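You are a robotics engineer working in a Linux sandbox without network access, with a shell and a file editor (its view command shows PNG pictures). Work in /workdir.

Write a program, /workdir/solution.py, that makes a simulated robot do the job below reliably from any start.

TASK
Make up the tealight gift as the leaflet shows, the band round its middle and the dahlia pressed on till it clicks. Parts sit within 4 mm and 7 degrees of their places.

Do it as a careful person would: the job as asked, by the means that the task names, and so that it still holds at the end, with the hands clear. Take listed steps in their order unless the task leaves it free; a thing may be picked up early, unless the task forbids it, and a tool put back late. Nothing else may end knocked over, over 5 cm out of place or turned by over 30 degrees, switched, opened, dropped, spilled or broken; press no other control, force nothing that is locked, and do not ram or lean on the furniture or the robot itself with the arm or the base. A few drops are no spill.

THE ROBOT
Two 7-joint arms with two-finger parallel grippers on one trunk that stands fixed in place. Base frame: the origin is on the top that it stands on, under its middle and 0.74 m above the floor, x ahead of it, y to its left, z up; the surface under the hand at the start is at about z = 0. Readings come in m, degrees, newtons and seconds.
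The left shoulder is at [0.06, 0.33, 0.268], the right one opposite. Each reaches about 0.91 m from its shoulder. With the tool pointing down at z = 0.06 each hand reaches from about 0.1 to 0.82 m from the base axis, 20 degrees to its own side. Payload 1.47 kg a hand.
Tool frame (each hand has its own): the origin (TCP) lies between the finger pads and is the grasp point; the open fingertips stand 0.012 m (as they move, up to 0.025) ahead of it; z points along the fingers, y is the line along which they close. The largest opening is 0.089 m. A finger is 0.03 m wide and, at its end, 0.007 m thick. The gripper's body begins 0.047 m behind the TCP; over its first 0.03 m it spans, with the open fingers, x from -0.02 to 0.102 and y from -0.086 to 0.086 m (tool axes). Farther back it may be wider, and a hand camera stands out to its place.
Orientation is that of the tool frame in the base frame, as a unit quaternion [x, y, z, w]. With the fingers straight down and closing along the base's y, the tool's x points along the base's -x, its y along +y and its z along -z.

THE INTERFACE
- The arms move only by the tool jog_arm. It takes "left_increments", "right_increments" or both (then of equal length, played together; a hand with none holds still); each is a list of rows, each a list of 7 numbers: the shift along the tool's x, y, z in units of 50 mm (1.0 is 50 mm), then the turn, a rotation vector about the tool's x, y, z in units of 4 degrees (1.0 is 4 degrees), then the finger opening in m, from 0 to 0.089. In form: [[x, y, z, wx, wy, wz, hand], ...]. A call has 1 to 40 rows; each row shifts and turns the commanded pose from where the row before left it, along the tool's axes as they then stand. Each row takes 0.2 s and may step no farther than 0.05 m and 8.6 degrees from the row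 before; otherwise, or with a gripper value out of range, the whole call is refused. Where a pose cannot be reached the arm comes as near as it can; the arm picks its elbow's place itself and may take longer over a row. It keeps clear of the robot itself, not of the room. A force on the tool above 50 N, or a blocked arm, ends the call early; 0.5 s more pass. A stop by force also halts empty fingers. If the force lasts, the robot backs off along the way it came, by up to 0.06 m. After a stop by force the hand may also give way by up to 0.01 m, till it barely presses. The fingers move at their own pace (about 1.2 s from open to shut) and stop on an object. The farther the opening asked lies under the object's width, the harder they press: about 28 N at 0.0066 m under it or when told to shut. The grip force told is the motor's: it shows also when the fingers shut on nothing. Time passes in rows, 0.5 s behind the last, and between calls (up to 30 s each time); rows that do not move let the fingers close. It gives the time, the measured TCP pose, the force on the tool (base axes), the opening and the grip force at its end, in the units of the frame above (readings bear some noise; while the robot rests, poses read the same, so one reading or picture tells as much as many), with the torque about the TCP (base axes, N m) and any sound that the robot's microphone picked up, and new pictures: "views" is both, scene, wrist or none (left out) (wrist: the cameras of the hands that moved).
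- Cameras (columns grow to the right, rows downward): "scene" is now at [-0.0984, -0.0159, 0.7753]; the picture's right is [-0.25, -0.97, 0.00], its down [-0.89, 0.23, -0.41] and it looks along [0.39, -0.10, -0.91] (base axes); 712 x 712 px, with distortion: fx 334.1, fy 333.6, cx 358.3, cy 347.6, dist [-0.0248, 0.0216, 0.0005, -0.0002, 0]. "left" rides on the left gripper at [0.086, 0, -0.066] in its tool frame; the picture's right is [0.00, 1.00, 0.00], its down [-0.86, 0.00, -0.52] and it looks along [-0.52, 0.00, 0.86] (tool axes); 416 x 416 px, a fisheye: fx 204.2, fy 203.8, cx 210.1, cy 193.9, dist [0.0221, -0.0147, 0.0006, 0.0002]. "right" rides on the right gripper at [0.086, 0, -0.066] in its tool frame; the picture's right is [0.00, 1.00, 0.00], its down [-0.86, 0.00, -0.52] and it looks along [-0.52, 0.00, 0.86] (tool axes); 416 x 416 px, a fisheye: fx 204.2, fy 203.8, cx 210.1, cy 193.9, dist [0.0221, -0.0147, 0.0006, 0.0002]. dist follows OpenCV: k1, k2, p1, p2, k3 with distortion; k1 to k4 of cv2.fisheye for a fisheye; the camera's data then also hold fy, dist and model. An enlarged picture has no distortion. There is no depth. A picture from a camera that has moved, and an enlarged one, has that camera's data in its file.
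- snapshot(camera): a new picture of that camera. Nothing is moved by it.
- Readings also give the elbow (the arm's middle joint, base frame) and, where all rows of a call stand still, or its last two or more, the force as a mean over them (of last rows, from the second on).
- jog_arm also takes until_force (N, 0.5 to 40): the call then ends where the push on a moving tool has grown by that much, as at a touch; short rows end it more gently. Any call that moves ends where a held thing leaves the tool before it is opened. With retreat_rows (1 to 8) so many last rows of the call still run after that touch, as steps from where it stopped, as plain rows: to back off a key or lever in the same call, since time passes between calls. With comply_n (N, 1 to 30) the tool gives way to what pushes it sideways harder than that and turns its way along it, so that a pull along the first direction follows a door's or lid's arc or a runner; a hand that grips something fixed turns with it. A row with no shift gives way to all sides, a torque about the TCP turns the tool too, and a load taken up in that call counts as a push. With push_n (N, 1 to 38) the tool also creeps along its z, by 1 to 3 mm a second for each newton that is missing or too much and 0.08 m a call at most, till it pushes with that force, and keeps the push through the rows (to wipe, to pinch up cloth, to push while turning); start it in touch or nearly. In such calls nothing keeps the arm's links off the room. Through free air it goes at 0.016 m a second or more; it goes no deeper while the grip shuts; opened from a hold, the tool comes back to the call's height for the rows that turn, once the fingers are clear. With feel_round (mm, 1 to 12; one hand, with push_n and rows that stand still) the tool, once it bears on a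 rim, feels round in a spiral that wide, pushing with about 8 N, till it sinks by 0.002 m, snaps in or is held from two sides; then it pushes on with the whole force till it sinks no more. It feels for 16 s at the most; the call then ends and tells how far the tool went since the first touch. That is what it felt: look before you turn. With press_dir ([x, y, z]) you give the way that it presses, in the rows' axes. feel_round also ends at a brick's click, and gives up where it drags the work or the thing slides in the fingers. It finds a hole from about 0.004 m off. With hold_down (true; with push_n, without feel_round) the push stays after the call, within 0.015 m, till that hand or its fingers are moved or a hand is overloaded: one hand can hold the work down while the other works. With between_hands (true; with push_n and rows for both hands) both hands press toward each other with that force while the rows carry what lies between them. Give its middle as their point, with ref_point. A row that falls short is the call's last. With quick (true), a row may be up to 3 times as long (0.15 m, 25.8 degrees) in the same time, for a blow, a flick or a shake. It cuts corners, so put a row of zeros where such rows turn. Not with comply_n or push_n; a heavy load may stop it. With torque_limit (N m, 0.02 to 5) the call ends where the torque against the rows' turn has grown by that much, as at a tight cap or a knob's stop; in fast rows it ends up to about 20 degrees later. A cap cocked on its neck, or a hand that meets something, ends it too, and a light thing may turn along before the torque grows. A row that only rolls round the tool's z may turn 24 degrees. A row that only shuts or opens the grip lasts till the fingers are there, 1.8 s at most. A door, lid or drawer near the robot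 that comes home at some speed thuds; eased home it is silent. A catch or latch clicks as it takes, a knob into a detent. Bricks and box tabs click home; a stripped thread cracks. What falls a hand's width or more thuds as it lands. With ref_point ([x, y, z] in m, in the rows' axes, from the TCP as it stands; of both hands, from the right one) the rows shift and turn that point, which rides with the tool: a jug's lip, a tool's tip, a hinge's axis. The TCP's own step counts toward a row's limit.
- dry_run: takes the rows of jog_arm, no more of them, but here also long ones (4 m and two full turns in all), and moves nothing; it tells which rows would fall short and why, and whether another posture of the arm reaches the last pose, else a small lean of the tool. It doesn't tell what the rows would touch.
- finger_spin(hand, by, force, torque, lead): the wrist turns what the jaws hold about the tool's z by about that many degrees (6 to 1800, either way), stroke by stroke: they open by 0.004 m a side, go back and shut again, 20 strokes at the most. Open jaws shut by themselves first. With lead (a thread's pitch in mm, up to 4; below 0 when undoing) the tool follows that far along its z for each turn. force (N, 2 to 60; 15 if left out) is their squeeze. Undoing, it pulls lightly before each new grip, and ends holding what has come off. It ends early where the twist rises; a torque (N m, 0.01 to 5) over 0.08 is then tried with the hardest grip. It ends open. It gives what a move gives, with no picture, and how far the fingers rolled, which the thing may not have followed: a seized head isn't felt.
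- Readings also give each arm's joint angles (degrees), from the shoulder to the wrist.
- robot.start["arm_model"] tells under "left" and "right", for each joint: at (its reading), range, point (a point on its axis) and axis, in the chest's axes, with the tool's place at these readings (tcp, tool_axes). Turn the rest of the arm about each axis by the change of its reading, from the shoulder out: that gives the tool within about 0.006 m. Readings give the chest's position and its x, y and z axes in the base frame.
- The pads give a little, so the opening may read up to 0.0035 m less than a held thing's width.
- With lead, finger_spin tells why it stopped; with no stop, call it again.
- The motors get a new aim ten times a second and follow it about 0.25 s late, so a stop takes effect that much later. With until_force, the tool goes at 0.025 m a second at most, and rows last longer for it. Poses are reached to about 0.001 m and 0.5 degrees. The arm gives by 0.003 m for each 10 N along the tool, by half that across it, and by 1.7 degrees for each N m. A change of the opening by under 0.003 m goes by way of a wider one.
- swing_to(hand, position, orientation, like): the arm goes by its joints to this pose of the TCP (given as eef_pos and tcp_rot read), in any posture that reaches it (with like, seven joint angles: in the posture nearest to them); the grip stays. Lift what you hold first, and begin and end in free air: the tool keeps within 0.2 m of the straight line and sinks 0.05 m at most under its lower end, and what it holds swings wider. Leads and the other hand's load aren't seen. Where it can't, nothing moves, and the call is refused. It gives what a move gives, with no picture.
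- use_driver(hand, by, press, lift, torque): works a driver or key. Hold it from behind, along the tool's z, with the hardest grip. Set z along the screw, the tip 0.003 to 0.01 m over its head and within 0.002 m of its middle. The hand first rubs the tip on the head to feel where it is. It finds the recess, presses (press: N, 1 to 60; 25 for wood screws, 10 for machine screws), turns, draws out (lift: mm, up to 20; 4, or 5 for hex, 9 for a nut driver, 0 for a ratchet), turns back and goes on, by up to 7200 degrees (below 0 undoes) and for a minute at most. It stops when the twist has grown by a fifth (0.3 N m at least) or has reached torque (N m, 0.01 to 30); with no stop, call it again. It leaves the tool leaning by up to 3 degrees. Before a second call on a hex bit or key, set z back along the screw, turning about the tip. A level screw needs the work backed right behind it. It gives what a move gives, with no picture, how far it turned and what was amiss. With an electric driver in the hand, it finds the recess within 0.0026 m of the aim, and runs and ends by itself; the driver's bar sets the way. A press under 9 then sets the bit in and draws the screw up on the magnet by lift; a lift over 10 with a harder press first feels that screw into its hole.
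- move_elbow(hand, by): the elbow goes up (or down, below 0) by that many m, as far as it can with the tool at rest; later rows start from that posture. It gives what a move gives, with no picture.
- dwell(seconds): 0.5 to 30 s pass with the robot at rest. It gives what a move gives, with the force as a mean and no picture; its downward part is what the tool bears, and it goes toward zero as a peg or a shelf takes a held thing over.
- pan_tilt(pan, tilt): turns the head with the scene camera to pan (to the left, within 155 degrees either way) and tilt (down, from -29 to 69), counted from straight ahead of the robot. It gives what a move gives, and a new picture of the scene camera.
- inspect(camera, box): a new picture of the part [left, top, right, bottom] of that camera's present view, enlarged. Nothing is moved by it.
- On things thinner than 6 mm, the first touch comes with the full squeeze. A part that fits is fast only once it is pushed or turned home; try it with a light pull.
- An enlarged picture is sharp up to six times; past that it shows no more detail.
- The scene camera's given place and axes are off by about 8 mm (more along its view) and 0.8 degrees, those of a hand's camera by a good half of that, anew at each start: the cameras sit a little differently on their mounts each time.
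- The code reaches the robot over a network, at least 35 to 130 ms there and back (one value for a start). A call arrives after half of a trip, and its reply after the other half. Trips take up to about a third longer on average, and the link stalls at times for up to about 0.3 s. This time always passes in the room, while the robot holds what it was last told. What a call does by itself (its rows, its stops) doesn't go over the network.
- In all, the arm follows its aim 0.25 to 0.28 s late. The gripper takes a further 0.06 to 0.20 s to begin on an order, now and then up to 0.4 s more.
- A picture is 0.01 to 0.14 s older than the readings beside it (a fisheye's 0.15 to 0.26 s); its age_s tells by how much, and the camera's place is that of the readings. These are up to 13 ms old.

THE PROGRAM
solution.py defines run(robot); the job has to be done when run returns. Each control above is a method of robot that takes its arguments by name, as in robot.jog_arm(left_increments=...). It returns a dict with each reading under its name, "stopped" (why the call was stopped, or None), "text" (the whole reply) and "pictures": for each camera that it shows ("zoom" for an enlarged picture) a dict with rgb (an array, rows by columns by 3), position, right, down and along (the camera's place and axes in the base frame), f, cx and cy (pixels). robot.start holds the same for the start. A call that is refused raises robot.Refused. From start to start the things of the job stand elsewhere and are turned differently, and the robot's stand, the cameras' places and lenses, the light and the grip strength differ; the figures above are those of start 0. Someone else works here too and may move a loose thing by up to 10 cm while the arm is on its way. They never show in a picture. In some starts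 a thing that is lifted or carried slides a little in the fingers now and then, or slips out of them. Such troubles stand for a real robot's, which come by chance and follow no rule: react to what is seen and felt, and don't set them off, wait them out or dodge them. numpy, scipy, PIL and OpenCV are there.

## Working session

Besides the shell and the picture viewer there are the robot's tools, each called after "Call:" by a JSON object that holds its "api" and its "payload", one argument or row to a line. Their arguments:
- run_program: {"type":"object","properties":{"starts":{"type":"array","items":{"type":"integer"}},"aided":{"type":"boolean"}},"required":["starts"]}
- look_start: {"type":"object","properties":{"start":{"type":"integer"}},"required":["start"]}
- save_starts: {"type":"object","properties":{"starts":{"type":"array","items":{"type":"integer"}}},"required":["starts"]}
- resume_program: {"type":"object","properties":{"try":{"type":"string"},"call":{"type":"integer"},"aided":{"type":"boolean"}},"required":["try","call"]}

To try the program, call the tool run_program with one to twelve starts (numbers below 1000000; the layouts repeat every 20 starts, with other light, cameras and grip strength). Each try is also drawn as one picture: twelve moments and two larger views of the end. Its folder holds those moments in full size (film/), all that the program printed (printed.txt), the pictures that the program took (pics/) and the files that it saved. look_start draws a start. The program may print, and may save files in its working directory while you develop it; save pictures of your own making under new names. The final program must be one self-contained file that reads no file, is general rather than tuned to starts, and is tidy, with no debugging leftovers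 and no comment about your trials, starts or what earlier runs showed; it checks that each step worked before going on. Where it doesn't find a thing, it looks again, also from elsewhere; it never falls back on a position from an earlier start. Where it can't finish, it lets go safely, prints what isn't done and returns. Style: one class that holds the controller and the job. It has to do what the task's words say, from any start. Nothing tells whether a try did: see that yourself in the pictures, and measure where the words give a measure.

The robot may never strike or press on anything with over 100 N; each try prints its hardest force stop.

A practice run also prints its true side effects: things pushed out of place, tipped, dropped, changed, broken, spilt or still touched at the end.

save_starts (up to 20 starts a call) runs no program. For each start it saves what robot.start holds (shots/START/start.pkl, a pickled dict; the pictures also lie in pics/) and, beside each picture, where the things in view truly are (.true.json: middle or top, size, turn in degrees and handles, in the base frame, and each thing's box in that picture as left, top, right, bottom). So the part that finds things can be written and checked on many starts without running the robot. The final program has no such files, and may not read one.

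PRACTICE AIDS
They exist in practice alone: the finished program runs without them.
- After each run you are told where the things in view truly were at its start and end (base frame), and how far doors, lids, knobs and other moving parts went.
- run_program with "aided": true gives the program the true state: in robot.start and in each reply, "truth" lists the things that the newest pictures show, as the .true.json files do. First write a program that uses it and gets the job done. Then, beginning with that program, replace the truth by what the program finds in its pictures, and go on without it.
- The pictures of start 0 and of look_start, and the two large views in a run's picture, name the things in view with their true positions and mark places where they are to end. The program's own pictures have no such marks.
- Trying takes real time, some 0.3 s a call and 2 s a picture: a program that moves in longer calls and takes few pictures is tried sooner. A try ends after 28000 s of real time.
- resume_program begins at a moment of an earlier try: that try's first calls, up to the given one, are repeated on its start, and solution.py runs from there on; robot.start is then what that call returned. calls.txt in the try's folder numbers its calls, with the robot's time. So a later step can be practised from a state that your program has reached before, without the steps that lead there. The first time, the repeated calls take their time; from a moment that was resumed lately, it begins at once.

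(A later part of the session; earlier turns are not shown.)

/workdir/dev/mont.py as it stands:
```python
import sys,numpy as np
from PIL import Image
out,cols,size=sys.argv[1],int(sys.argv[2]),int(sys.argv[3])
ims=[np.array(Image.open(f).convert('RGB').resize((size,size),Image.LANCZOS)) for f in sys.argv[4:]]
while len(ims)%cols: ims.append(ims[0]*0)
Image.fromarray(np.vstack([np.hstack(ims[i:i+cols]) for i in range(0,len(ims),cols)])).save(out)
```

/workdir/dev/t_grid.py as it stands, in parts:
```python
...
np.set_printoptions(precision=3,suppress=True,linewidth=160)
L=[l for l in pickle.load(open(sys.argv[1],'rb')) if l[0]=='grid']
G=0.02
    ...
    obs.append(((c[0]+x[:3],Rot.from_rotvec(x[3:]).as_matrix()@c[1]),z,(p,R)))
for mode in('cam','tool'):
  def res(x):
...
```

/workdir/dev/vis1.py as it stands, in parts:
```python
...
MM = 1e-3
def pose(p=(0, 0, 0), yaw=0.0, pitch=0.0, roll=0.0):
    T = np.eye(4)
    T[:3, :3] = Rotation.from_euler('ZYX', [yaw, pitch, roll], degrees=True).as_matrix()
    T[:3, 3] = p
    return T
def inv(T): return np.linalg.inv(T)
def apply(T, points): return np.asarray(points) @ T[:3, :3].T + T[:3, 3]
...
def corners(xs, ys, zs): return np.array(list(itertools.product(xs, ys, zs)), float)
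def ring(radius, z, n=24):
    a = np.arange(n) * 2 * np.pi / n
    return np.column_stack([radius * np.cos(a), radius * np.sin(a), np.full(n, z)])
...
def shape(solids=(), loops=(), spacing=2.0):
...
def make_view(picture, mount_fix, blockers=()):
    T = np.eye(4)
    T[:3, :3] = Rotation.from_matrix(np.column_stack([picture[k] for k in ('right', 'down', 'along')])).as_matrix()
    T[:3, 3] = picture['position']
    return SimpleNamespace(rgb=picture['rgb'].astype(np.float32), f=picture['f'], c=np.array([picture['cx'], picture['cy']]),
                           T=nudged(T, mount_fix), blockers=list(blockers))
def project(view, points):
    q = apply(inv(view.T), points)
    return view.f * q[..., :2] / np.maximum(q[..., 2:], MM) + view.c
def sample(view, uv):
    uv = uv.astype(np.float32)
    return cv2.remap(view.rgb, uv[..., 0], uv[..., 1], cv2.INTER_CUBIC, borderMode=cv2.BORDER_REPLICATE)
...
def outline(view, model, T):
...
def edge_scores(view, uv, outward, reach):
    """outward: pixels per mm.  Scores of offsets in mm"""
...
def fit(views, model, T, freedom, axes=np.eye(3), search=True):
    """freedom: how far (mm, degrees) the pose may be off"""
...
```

Call:
{"api": "run_program", "payload": {
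  "starts": [14],
  "aided": true
}}

```text
start 14: the program ran to its end; ended at 115 s after 61 calls; force stops 0; side effects: none; picture: runs/007_start14/film.png
truly, at the start (base frame, m): slim card tray middle [0.307, -0.173, 0.018], turned -114.0 degrees; peach tealight middle [0.345, 0.051, 0.017], turned -85.0 degrees; ivory tealight middle [0.368, 0.263, 0.017], turned 33.0 degrees; ivory tealight middle [0.233, -0.027, 0.017], turned 172.0 degrees; peach tealight middle [0.318, 0.199, 0.017], turned -157.0 degrees; slim flowered lid middle [0.438, -0.123, 0.016], turned -94.0 degrees; ribbon band middle [0.438, -0.347, 0.023], turned 94.0 degrees; paper dahlia middle [0.311, -0.352, 0.016], turned 120.0 degrees; leaflet middle [0.624, -0.114, 0.133], turned -88.0 degrees; black project board middle [0.346, -0.078, 0.004], turned -90.0 degrees
truly, at the end (base frame, m): slim card tray middle [0.307, -0.173, 0.018], turned -114.0 degrees; peach tealight middle [0.345, 0.051, 0.017], turned -85.0 degrees; ivory tealight middle [0.368, 0.263, 0.017], turned 33.0 degrees; ivory tealight middle [0.233, -0.027, 0.017], turned 172.0 degrees; peach tealight middle [0.318, 0.199, 0.017], turned -157.0 degrees; slim flowered lid middle [0.439, -0.122, 0.016], turned -94.0 degrees; ribbon band middle [0.438, -0.347, 0.023], turned 94.0 degrees; paper dahlia middle [0.367, -0.138, 0.018], turned 176.0 degrees; black project board middle [0.346, -0.078, 0.004], turned -90.0 degrees; leaflet middle [0.624, -0.114, 0.133], turned -88.0 degrees
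r 54.4 [ 0.3067 -0.3528  0.1199] e [-4.3 -0.8 -0.1] [-0.  0.  0.] F [-0.1, 0.6, 0.2] g 0.0407 26.6 j [ 38 -51 -47 166 -40  61 -64]
r 77.5 [ 0.3435 -0.2282  0.1662] e [ 32.5 123.8  46.2] [ 0.   0.  40.5] F [-0.2, -0.2, 0.2] g 0.0 21.0 j [ 71 -44 -48 153 -34  64 -82] heard: thud stopped in row 8 (right hand): the held thing left the tool; the commanded pose is now the measured one
r 85.8 [ 0.3122 -0.3489  0.0323] e [1.2 3.1 2.3] [0.  0.  0.3] F [-0.4, 0.1, -0.3] g 0.0 20.9 j [ 55 -37 -75 168 -61  41 -94] stopped in row 20 (right hand): the force on the tool changed by as much as was asked; the commanded pose now lies on the row's line, as far along as the tool got
r 112.1 [ 0.4391 -0.1227  0.0356] e [1.1 0.3 5.6] [ 0.  -0.1  0. ] F [0.6, 0.7, 1.2] g 0.0502 26.2 j [ 74  19 -44 136  25  32 -75] stopped in row 10 (right hand): the force on the tool changed by as much as was asked; the commanded pose now lies on the row's line, as far along as the tool got
```

```bash
cd /workdir; d=$(ls -d runs/* | tail -1); echo $d; python dev/mont.py /tmp/m0.png 4 380 $(ls $d/pics/*zoom.png | sed -n '4p;7p;9p;11p;15,30p')
```

```text
runs/007_start14
```

View /tmp/m0.png

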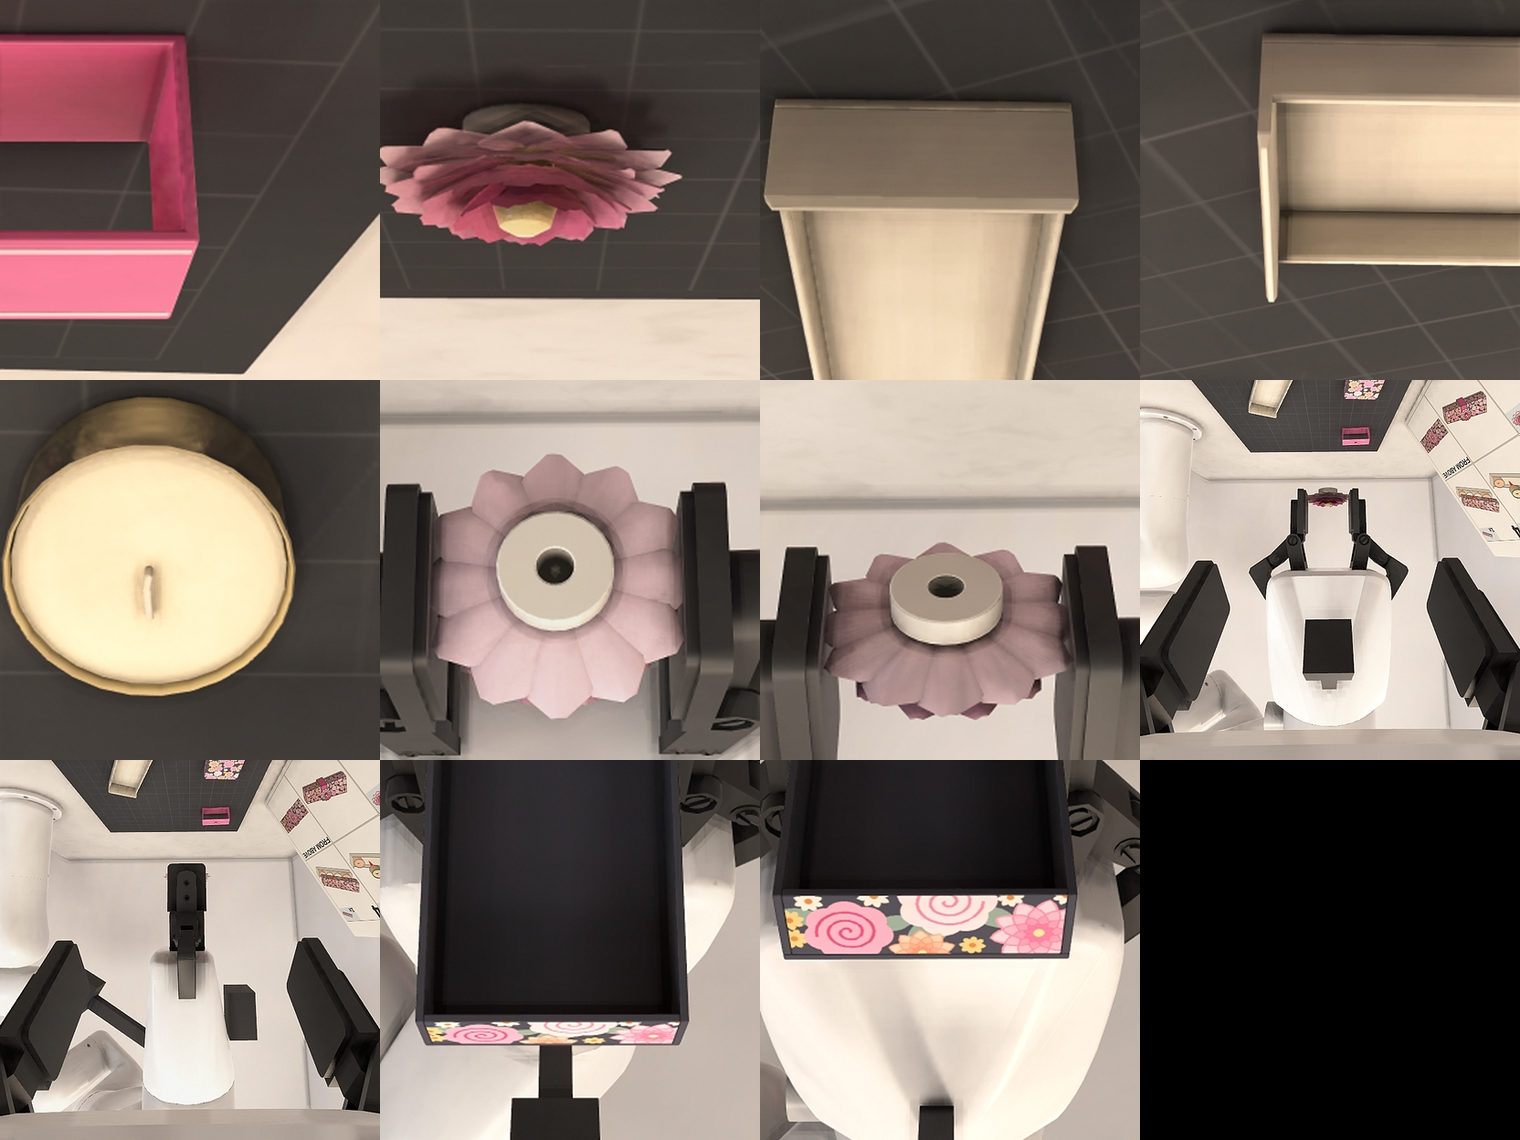

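```bash
cd /workdir; cat >> dev/vis1.py <<'E'
BOARD_TOP=0.008; GRID=0.02
def on_plane(view, uv, z):
    rays = np.column_stack([(uv - view.c) / view.f, np.ones(len(uv))]) @ view.T[:3, :3].T
    return view.T[:3, 3] + rays * ((z - view.T[2, 3]) / rays[:, 2:])
def grid_marks(rgb):
    grey = rgb.astype(np.float32).mean(2)
    smooth = cv2.GaussianBlur(np.log(grey + 10), (0, 0), 1.0)
    gx, gy = (cv2.Sobel(smooth, -1, i, 1 - i, ksize=1) / 2 for i in (1, 0))
    xx, yy = (cv2.Sobel(smooth, -1, i, 2 - i, ksize=1) for i in (2, 0))
    xy = cv2.Sobel(smooth, -1, 1, 1, ksize=3) / 4
    bend = (xx + yy) / 2 - np.hypot((xx - yy) / 2, xy)
    angle = 0.5 * np.arctan2(-2 * xy, yy - xx)
    normal = np.dstack([np.cos(angle), np.sin(angle)])
    shift = normal * (-(gx * normal[..., 0] + gy * normal[..., 1]) / np.minimum(bend, -1e-6))[..., None]
    ground, kernel = cv2.medianBlur(grey.astype(np.uint8), 5), np.ones((11, 11))
    plain = cv2.dilate(ground, kernel) < 1.15 * cv2.erode(ground, kernel) + 3
    found = (bend < -0.006) & (abs(shift) < 0.5).all(2) & plain
    return (np.argwhere(found)[:, ::-1] + shift[found])[::3], (normal[found][:, ::-1] * [1, -1])[::3]
def calibrate(pictures):
    """mount fix (6), grid offset x,y, grid turn"""
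    x = np.zeros(9); marks = []
    def grid_coords(x, picture, uv):
        return apply(pose((x[6], x[7], 0), np.degrees(x[8])), on_plane(make_view(picture, x[:6]), uv, BOARD_TOP) - [0.35, 0, 0])[:, :2]
    def misfit(x):
        out = [grid_coords(x, picture, uv)[np.arange(len(uv)), axis] for picture, uv, axis in marks]
        return ((np.concatenate(out) + GRID / 2) % GRID - GRID / 2) / MM
    for picture in pictures:
        uv, tangent = grid_marks(picture['rgb'])
        d = (grid_coords(x, picture, uv + tangent) - grid_coords(x, picture, uv)) @ [1, 1j]
        if not marks:
            x[8] = -np.angle((d ** 4 / abs(d) ** 4).sum()) / 4
            d = d * np.exp(1j * x[8])
        straight = abs(np.sin(2 * np.angle(d))) < 0.25
        uv, axis = uv[straight], (abs(d.real) > abs(d.imag))[straight].astype(int)
        if not marks:
            waves = np.exp(2j * np.pi * grid_coords(x, picture, uv) / GRID)
            x[6:8] = [-np.angle(waves[axis == k, k].sum()) * GRID / (2 * np.pi) for k in (0, 1)]
        marks.append((picture, uv, axis))
        for scale in (4, 1, 0.2):
            x = least_squares(lambda x: np.append(misfit(x), x[:6] / np.repeat([0.05, 0.1], 3)*scale), x, loss='cauchy', f_scale=scale, x_scale=MM).x
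    return x, np.mean(abs(misfit(x)) < 0.4)
E
cat > dev/t_dim.py <<'E'
import pickle,sys,time
sys.path.insert(0,'dev')
from vis1 import *
from PIL import Image
np.set_printoptions(precision=2,suppress=True,linewidth=160)
L6=pickle.load(open('runs/006_start14/log.pkl','rb'));L=pickle.load(open('runs/007_start14/log.pkl','rb'))
FX={}
for h in('left','right'):
    t=time.time();x,q=calibrate([l[3] for l in L6 if l[0]=='grid' and l[1]==h]); print(h,x[:3]*1e3,np.degrees(x[3:6]),x[6:8]*1e3,np.degrees(x[8]),q,time.time()-t); FX[h]=x[:6]
pickle.dump(FX,open('dev/fx14.pkl','wb'))
V=[make_view(l[3],FX[l[1]]) for l in L]
FLAT=[4,4,.02,.01,.01,4]
def show(T): return (T[:3,3]*1e3).round(2),Rotation.from_matrix(T[:3,:3]).as_euler('ZYX',degrees=True).round(2)
def resid(views,model,T,name):
    for v in views:
        P,uv,o=outline(v,model,T); s,where,score=edge_scores(v,uv,o,1.6); b=score.argmax(1); off=where[np.arange(len(b)),b]; w=score.max(1)
        keys={}
        E=np.vstack([model.edges,model.rims])
        for p,f,ww in zip(P,off,w):
            t=E[np.argmin(np.linalg.norm(E[:,:3]-p,axis=1)),3:]
            k=','.join('*' if abs(t[i])>.9 else str(round(p[i]*1e3)) for i in range(3)) if abs(t).max()>.98 and not len(model.rims) else f'z{p[2]*1e3:.0f} q{int(np.degrees(np.arctan2(p[1],p[0]))%360//90)}'
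            if ww>.2: keys.setdefault(k,[]).append(f)
        print(name,'eye',(apply(inv(T),v.T[:3,3])*1e3).round(),' | '.join(f'{k}: {np.median(x):.2f}' for k,x in keys.items() if len(x)>3))
def back(v,T,uv,axis,val):
    d=T[:3,:3].T@v.T[:3,:3]@np.array([*((np.array(uv)-v.c)/v.f),1]); o=apply(inv(T),v.T[:3,3])*1e3
    return o+d*(val-o[axis])/d[axis]
if __name__=='__main__':
  band=shape([corners((-13,13),(-27.3,27.3),(0,25.6))],spacing=1.5)
  T,q=fit(V[:5],band,pose((.438,-.347,.008),94),FLAT); print(show(T),q); resid(V[:5],band,T,'band'); Tb=T
  def end(s): return np.vstack([corners((s*80.3,s*82),(-23,23),(0,18)),corners((s*80.3,s*81.2),(-21.5,21.5),(20,))])
  tray=shape([corners((-82,82),(-23,23),(0,11.3)),end(1),end(-1)])
  T,q=fit(V[7:12],tray,pose((.307,-.173,.008),-114),FLAT); print(show(T),q); resid(V[7:12],tray,T,'tray')
  k=416/380
  for uv in((8,196),(14,209),(318,198),(311,212)): print('endwall',back(V[8],T,np.array(uv)*k,0,-82),back(V[8],T,np.array(uv)*k,0,-81))
  for uv in((185,35),(198,243),(178,40),(183,232),(150,141),(153,230)): print('band',back(V[3],Tb,np.array(uv)*k,0,-13),back(V[3],Tb,np.array(uv)*k,0,13))
  tl=shape([],[ring(19,16)])
  T,q=fit(V[12:14],tl,pose((.345,.051,.008),0),[4,4,2,.01,.01,.01]); print(show(T),q); resid(V[12:14],tl,T,'tl')
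  T,q=fit(V[14:15],tl,pose((.233,-.027,.008),0),[4,4,2,5,5,.01]); print(show(T),q); resid(V[14:15],tl,T,'tl')
  V6=[make_view(l[3],FX[l[1]]) for l in L6 if l[0]=='lid']
  lid=shape([corners((-84,84),(-25,25),(0,17))])
  T,q=fit(V6,lid,pose((.438,-.123,.008),-94),FLAT); print(show(T),q); resid(V6,lid,T,'lid')
  # dahlia outline
  knob=shape([],[ring(4.3,15)],spacing=1)
  VD=[V[5]]+[make_view(l[3],FX[l[1]]) for l in L6 if l[0]=='dah'][1:]
  T,q=fit(VD,knob,pose((.311,-.352,.008),120),[4,4,2,.01,.01,.01]); print(show(T),q); resid(VD,knob,T,'knob'); T[2,3]=.008
  a=np.radians(np.arange(0,360,1.5)); r=np.arange(15,24,.05)
  for z in(7,):
    P=np.stack([np.cos(a)[:,None]*r,np.sin(a)[:,None]*r,np.full((len(a),len(r)),z)],-1)*MM
    I=sample(V[5],project(V[5],apply(T,P))).mean(2); rr=r[(I>120).sum(1)-1]; print(np.median(rr.reshape(12,20),0),rr.reshape(12,20).max(1))
  for uv in((82,120),(146,103),(210,120),(0,160),(291,153),(301,177),(146,121),(116,212),(171,210),(143,237)): print('dah',uv,back(V[6],pose(T[:3,3],0),np.array(uv)*k,1,0))
  print(apply(inv(pose(T[:3,3],0)),V[6].T[:3,3]))
E
python dev/t_dim.py
```

```text
left [ 1.6   0.86 -1.54] [ 0.12 -0.    0.58] [ 4.43 -2.33] 0.010440037241825196 0.8438964516848918 2.118713140487671
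right [2.55 1.74 0.8 ] [ 0.03  0.66 -0.5 ] [ 4.73 -2.27] -0.10821424448483513 0.7825223435948362 2.350203275680542
(array([ 438.79, -346.84,    8.  ]), array([94.28,  0.  ,  0.  ])) 0.7906526
band eye [ -4.  -4. 182.] *,-27,26: -0.13 | 13,*,26: 0.71 | -13,*,26: -0.73 | *,27,26: 0.11
band eye [ 86.  -3. 159.] 13,*,0: -0.04 | 13,-27,*: -0.01 | *,-27,26: 0.12 | 13,27,*: -0.14 | -13,*,26: 0.02 | *,27,26: -0.07
band eye [155.  -4.  83.] 13,*,0: -0.65 | 13,-27,*: -0.02 | *,-27,26: 0.22 | 13,27,*: -0.19 | -13,*,26: 0.75 | *,27,26: 0.18
band eye [155.  -4.  83.] 13,*,0: -0.64 | 13,-27,*: 0.04 | *,-27,26: 0.31 | -13,*,26: 0.71
band eye [ 60. -61. 159.] *,-27,0: -0.41 | 13,*,0: -0.05 | -13,-27,*: -0.45 | 13,27,*: 0.10 | -13,*,26: -0.05 | *,27,26: 0.28
(array([ 306.85, -172.44,    8.  ]), array([-114.42,    0.  ,   -0.  ])) 0.85429394
tray eye [  1.   3. 208.] *,-23,11: 0.10 | *,23,11: 0.06 | 81,*,20: 0.17 | -81,*,20: 0.48
tray eye [-214.    2.  106.] -82,*,0: -0.55 | -82,-23,*: -0.33 | *,-23,11: -0.30 | -82,23,*: 0.21 | *,23,11: 0.32
tray eye [-75.   3. 180.] *,-23,11: -0.19 | *,23,11: 0.15 | -82,*,18: 0.35
tray eye [-75. 140. 106.] *,23,0: -0.44 | *,-23,11: 0.67 | -82,23,*: -0.02 | -82,*,18: -0.00
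tray eye [  1. 101. 181.] *,23,0: 0.03 | *,-23,11: 0.15 | 82,23,*: -0.07 | -82,23,*: 0.23 | 81,*,20: 0.04 | -81,*,20: 0.69
endwall [-82.   -21.94  18.84] [-81.   -22.12  18.18]
endwall [-82.   -20.87  21.07] [-81.   -21.04  20.42]
endwall [-82.    23.16  18.42] [-81.    23.32  17.76]
endwall [-82.    21.99  20.87] [-81.    22.14  20.22]
band [-13.   -31.56 -14.39] [ 13.   -27.29   0.77]
band [-13.   -31.52  16.16] [ 13.   -27.26  26.58]
band [-13.   -30.56 -13.6 ] [ 13.   -26.45   1.43]
band [-13.   -29.69  14.64] [ 13.   -25.71  25.3 ]
band [-13.   -26.05   1.7 ] [ 13.   -22.64  14.36]
band [-13.   -25.86  14.38] [ 13.   -22.47  25.08]
(array([345.18,  51.31,   9.04]), array([0., 0., 0.])) 1.0
tl eye [ -1.  -2. 175.] z16 q0: 0.04 | z16 q1: -0.00 | z16 q2: -0.04 | z16 q3: -0.03
tl eye [147.  -3.  93.] z16 q0: 0.02 | z16 q1: 0.16 | z16 q2: 0.18 | z16 q3: 0.04
(array([232.23, -26.28,   8.86]), array([0.01, 0.61, 0.1 ])) 0.9872671
tl eye [ 85.  -4. 158.] z16 q0: 0.02 | z16 q1: 0.06 | z16 q2: 0.05 | z16 q3: 0.03
(array([ 437.87, -122.52,    8.  ]), array([-93.76,   0.  ,  -0.  ])) 0.6787092
lid eye [  -4. -101.  184.] *,-25,0: -0.02 | 84,-25,*: 0.16 | -84,-25,*: -0.31 | 84,*,17: 0.00 | -84,*,17: -0.76 | *,25,17: -0.54
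lid eye [-101.    3.  184.] -84,*,0: -0.06 | *,-25,17: -0.10 | 84,*,17: -0.32 | *,25,17: -0.03
(array([ 312.29, -351.05,    7.91]), array([120.,   0.,   0.])) 0.6722164
knob eye [ -1.   0. 180.] z15 q0: 0.34 | z15 q1: 0.32 | z15 q2: 0.02 | z15 q3: 0.04
knob eye [ 39. -24. 171.] z15 q0: 0.28 | z15 q1: -0.00 | z15 q2: 0.32 | z15 q3: 0.84
[21.68 21.85 21.85 21.58 21.03 20.63 20.25 19.98 19.83 19.78 19.78 19.78 19.8  20.   20.3  20.68 21.03 21.43 21.83 21.78] [22.2  22.25 22.3  21.75 21.2  21.3  21.4  21.9  21.85 21.9  22.   22.05]
dah (82, 120) [-9.26  0.    0.11]
dah (146, 103) [-0.27  0.   -2.52]
dah (210, 120) [ 8.78  0.   -0.05]
dah (0, 160) [-20.53   0.     6.13]
dah (291, 153) [20.14  0.    4.76]
dah (301, 177) [21.48  0.    8.28]
dah (146, 121) [-0.24  0.    0.18]
dah (116, 212) [-4.22  0.   13.55]
dah (171, 210) [ 3.37  0.   13.2 ]
dah (143, 237) [-0.45  0.   17.09]
[0.   0.19 0.07]
```

```bash
cd /workdir; sed -i "s/if l\[0\]=='grid'\]/if l[0]=='grid' and (len(sys.argv)<3 or l[1]==sys.argv[2])]/; s/for mode in('cam','tool')/for mode in('cam',)/" dev/t_grid.py; python dev/t_grid.py runs/006_start14/log.pkl left; python dev/t_grid.py runs/006_start14/log.pkl right; python - <<'E'
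import pickle,numpy as np
from scipy.spatial.transform import Rotation as Rot
np.set_printoptions(precision=2,suppress=True,linewidth=160)
for tag,h,(p,R),z,_ in pickle.load(open('runs/006_start14/log.pkl','rb'))[:9]:
    A=np.column_stack([z['right'],z['down'],z['along']])
    print(tag,h,R.T@(z['position']-p)*1e3,Rot.from_matrix(R.T@A).as_euler('zyx',degrees=True),z['f'],z['cx'],z['cy'],z['age_s'])
E
```

```text
6750 0.97 0.057 [-5.539 -0.801  1.794] [ 0.108  0.18  -0.567]
6175 0.96 0.074 [-7.359 -0.806  1.822] [ 0.173  0.301 -1.054]
7147 0.97 0.065 [-7.415 -2.059  1.565] [-0.137  0.049 -0.548]
7141 0.97 0.09 [-6.076 -3.746  1.768] [-0.32  -0.015 -0.456]
cam [ 1.406  0.841 -1.568] [0.111 0.026 0.479] [-6.11  -0.604] -0.23061247039928195
[[-0.203  0.271 -0.096 -0.035 -0.036 -0.129]
 [ 0.194 -0.265 -0.047 -0.084 -0.023  0.427]
 [ 0.159  0.123  0.137  0.007  0.05  -0.147]
 [-0.15  -0.129  0.011  0.027  0.002 -0.169]]
5196 0.9 0.08 [-2.78  -0.495 -0.291] [ 0.551 -0.18   0.558]
5623 0.95 0.078 [-3.093 -1.863  0.389] [ 0.235 -0.317  0.708]
5891 0.87 0.089 [-3.662 -5.1   -0.49 ] [-0.008 -0.575  0.512]
4883 0.88 0.092 [-6.428 -5.32   0.306] [-0.307 -0.187  0.692]
cam [2.616 1.836 0.665] [ 0.038  0.653 -0.355] [-5.886 -2.715] 0.058766391458407854
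[[-0.315 -0.07  -0.    -0.     0.021 -0.024]
 [ 0.36  -0.321 -0.013  0.037  0.054 -0.007]
 [ 0.241  0.429  0.202 -0.052  0.005  0.023]
 [-0.287 -0.039  0.075 -0.03   0.022  0.01 ]]
grid left [ 85.97   0.37 -66.18] [ 89.96 -31.08  -0.  ] 311.4 208.0 207.6 0.229
grid left [ 85.93   0.25 -65.83] [ 89.86 -31.13  -0.07] 311.4 208.0 207.6 0.224
grid left [ 85.66  -0.43 -66.2 ] [ 90.05 -31.12  -0.02] 311.4 208.0 207.6 0.237
grid left [ 86.46  -0.65 -65.74] [ 89.96 -31.23  -0.02] 311.4 208.0 207.6 0.24
leaf left [ 87.25   0.25 -66.36] [ 89.95 -31.18  -0.02] 311.4 208.0 207.6 0.24
grid right [ 86.32   0.59 -67.12] [ 90.   -31.12   0.05] 311.4 208.0 207.6 0.205
grid right [ 86.37   0.69 -66.94] [ 89.9  -31.14  -0.09] 311.4 208.0 207.6 0.186
grid right [ 87.47   0.29 -66.55] [ 89.9  -31.22  -0.05] 311.4 208.0 207.6 0.2
grid right [ 86.9   -0.15 -67.08] [ 90.03 -31.22  -0.08] 311.4 208.0 207.6 0.179
```

```bash
cd /workdir; ls; ls dev runs; cat dev/base2.py
```

```text
dev
pics
runs
shots
solution.py
start0
dev:
base.py
base2.py
fx14.pkl
mont.py
t_dim.py
t_grid.py
t_meas.py
vis0.py
vis1.py

runs:
002_start0
003_start0
004_start0
005_start0
006_start14
007_start14
import numpy as np, cv2, pickle
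from scipy.spatial.transform import Rotation as Rot
DOWN=np.diag([-1.,1.,-1.])
CAM_P=np.array([0.0866,0,-0.0666])
CAM_R=np.array([[0,1,0],[-0.8558,0,-0.5173],[-0.5173,0,0.8558]]).T
def rz(a): return Rot.from_euler('z',a,degrees=True).as_matrix()
def ry(a): return Rot.from_euler('y',a,degrees=True).as_matrix()
def rx(a): return Rot.from_euler('x',a,degrees=True).as_matrix()
def tool(yaw,pitch=0,roll=0): return rz(yaw)@DOWN@ry(pitch)@rx(roll)
def tip(g): return np.interp(g,[0,0.025,0.04,0.055,0.07,0.0886],[0.025,0.025,0.0241,0.022,0.0188,0.0124])
def wrap(a): return (a+180)%360-180
np.set_printoptions(precision=4,suppress=True,linewidth=160)
SH={'left':np.array([0.06,0.33]),'right':np.array([0.06,-0.33])}
class B:
    def __init__(s,robot):
        s.r=robot; s.last=robot.start; s.grip={h:min(0.089,robot.start[h+'_finger_gap']+0.0004) for h in SH}; s.log=[]
        s.truth={}; s.note(robot.start); s.cmd={h:s.pose(h) for h in SH}
    def note(s,r):
        if 'left_eef_pos' in r: s.last=r
        for t in r.get('truth') or []: s.truth[t['name']]=t
        return r
    def pose(s,h): return np.array(s.last[h+'_eef_pos']),Rot.from_quat(s.last[h+'_tcp_rot']).as_matrix()
    def rows(s,h,p,R,step,turn):
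        p0,R0=s.cmd[h]
        D=R@R0.T; tw=np.degrees(np.arctan2(D[1,0]-D[0,1],D[0,0]+D[1,1]))
        az=lambda q:np.degrees(np.arctan2(*(q[:2]-SH[h])[::-1]))
        sg=1 if h=='left' else -1
        j7=s.last[h+'_joint angles'][6]+sg*(tw-(az(p)-az(p0)))
        if abs(j7)>180: tw-=sg*np.sign(j7)*360
        w=Rot.from_matrix(R0.T@rz(-tw)@R).as_rotvec()
        n=max(1,int(np.ceil(max(np.linalg.norm(p-p0)/step,(abs(tw)+np.degrees(np.linalg.norm(w)))/turn))))
        out=[];a,A=p0,R0
        for k in range(1,n+1):
            b=p0+(p-p0)*k/n; Bm=rz(tw*k/n)@R0@Rot.from_rotvec(w*k/n).as_matrix()
            out.append([float(v) for v in[*(A.T@(b-a)/0.05),*(Rot.from_matrix(A.T@Bm).as_rotvec(degrees=True)/4),s.grip[h]]]); a,A=b,Bm
        return out
    def move(s,h,p=None,R=None,g=None,step=0.035,turn=8,hold=1,v=True,**kw):
        p0,R0=s.cmd[h]
        p=p0 if p is None else np.array(p,float); R=R0 if R is None else R
        if g is not None: s.grip[h]=g
        rows=s.rows(h,p,R,step,turn)+[[0,0,0,0,0,0,s.grip[h]]]*hold
        while rows:
            r=s.note(s.r.jog_arm(**{h+'_increments':rows[:40]},**kw)); rows=rows[40:]
            if r['stopped']: break
        q,Q=s.pose(h); e=Rot.from_matrix(Q@R.T).as_rotvec(degrees=True)
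        bad=np.linalg.norm(q-p)>0.004 or np.linalg.norm(e)>1
        s.cmd[h]=(q,Q) if r['stopped'] or bad else (p+0.3*(q-p),Rot.from_rotvec(0.3*e,degrees=True).as_matrix()@R)
        extra=[l for l in r['text'].split('\n') if not l.startswith(('left_','right_','t:','chest','head')) and 'joints allow' not in l]
        if v or bad: print(h[0],r['t'],q,'e',((q-p)*1000).round(1),e.round(1),'F',r[h+'_ft_force'],'g',r[h+'_finger_gap'],r[h+'_gripper_force'],'j',np.round(r[h+'_joint angles']).astype(int),*[x[:200] for x in extra])
        return r
    def fine(s,h,p,R=None,tol=0.0004,n=8):
        for i in range(n):
            s.move(h,p,R,v=False,hold=0)
            if np.abs(s.pose(h)[0]-p).max()<tol: break
        print('fine',i,(s.pose(h)[0]-p)*1e3)
    def aim(s,h,target,dist,yaw,pitch=0):
        R=tool(yaw,pitch); c=np.array(target)-dist*(R@CAM_R)[:,2]
        return s.move(h,c-R@CAM_P,R,hold=2)
    def zoom(s,h,half=35,c=(210,194),tag=''):
        r=s.note(s.r.inspect(camera=h,box=[int(c[0]-half),int(c[1]-half),int(c[0]+half),int(c[1]+half)]))
        z=r['pictures']['zoom']; s.log.append((tag,h,s.pose(h) if h!='scene' else None,z,{k:v for k,v in s.last.items() if k not in('pictures','text')}))
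        return z
    def save(s,name='log.pkl'): pickle.dump(s.log,open(name,'wb'))
```

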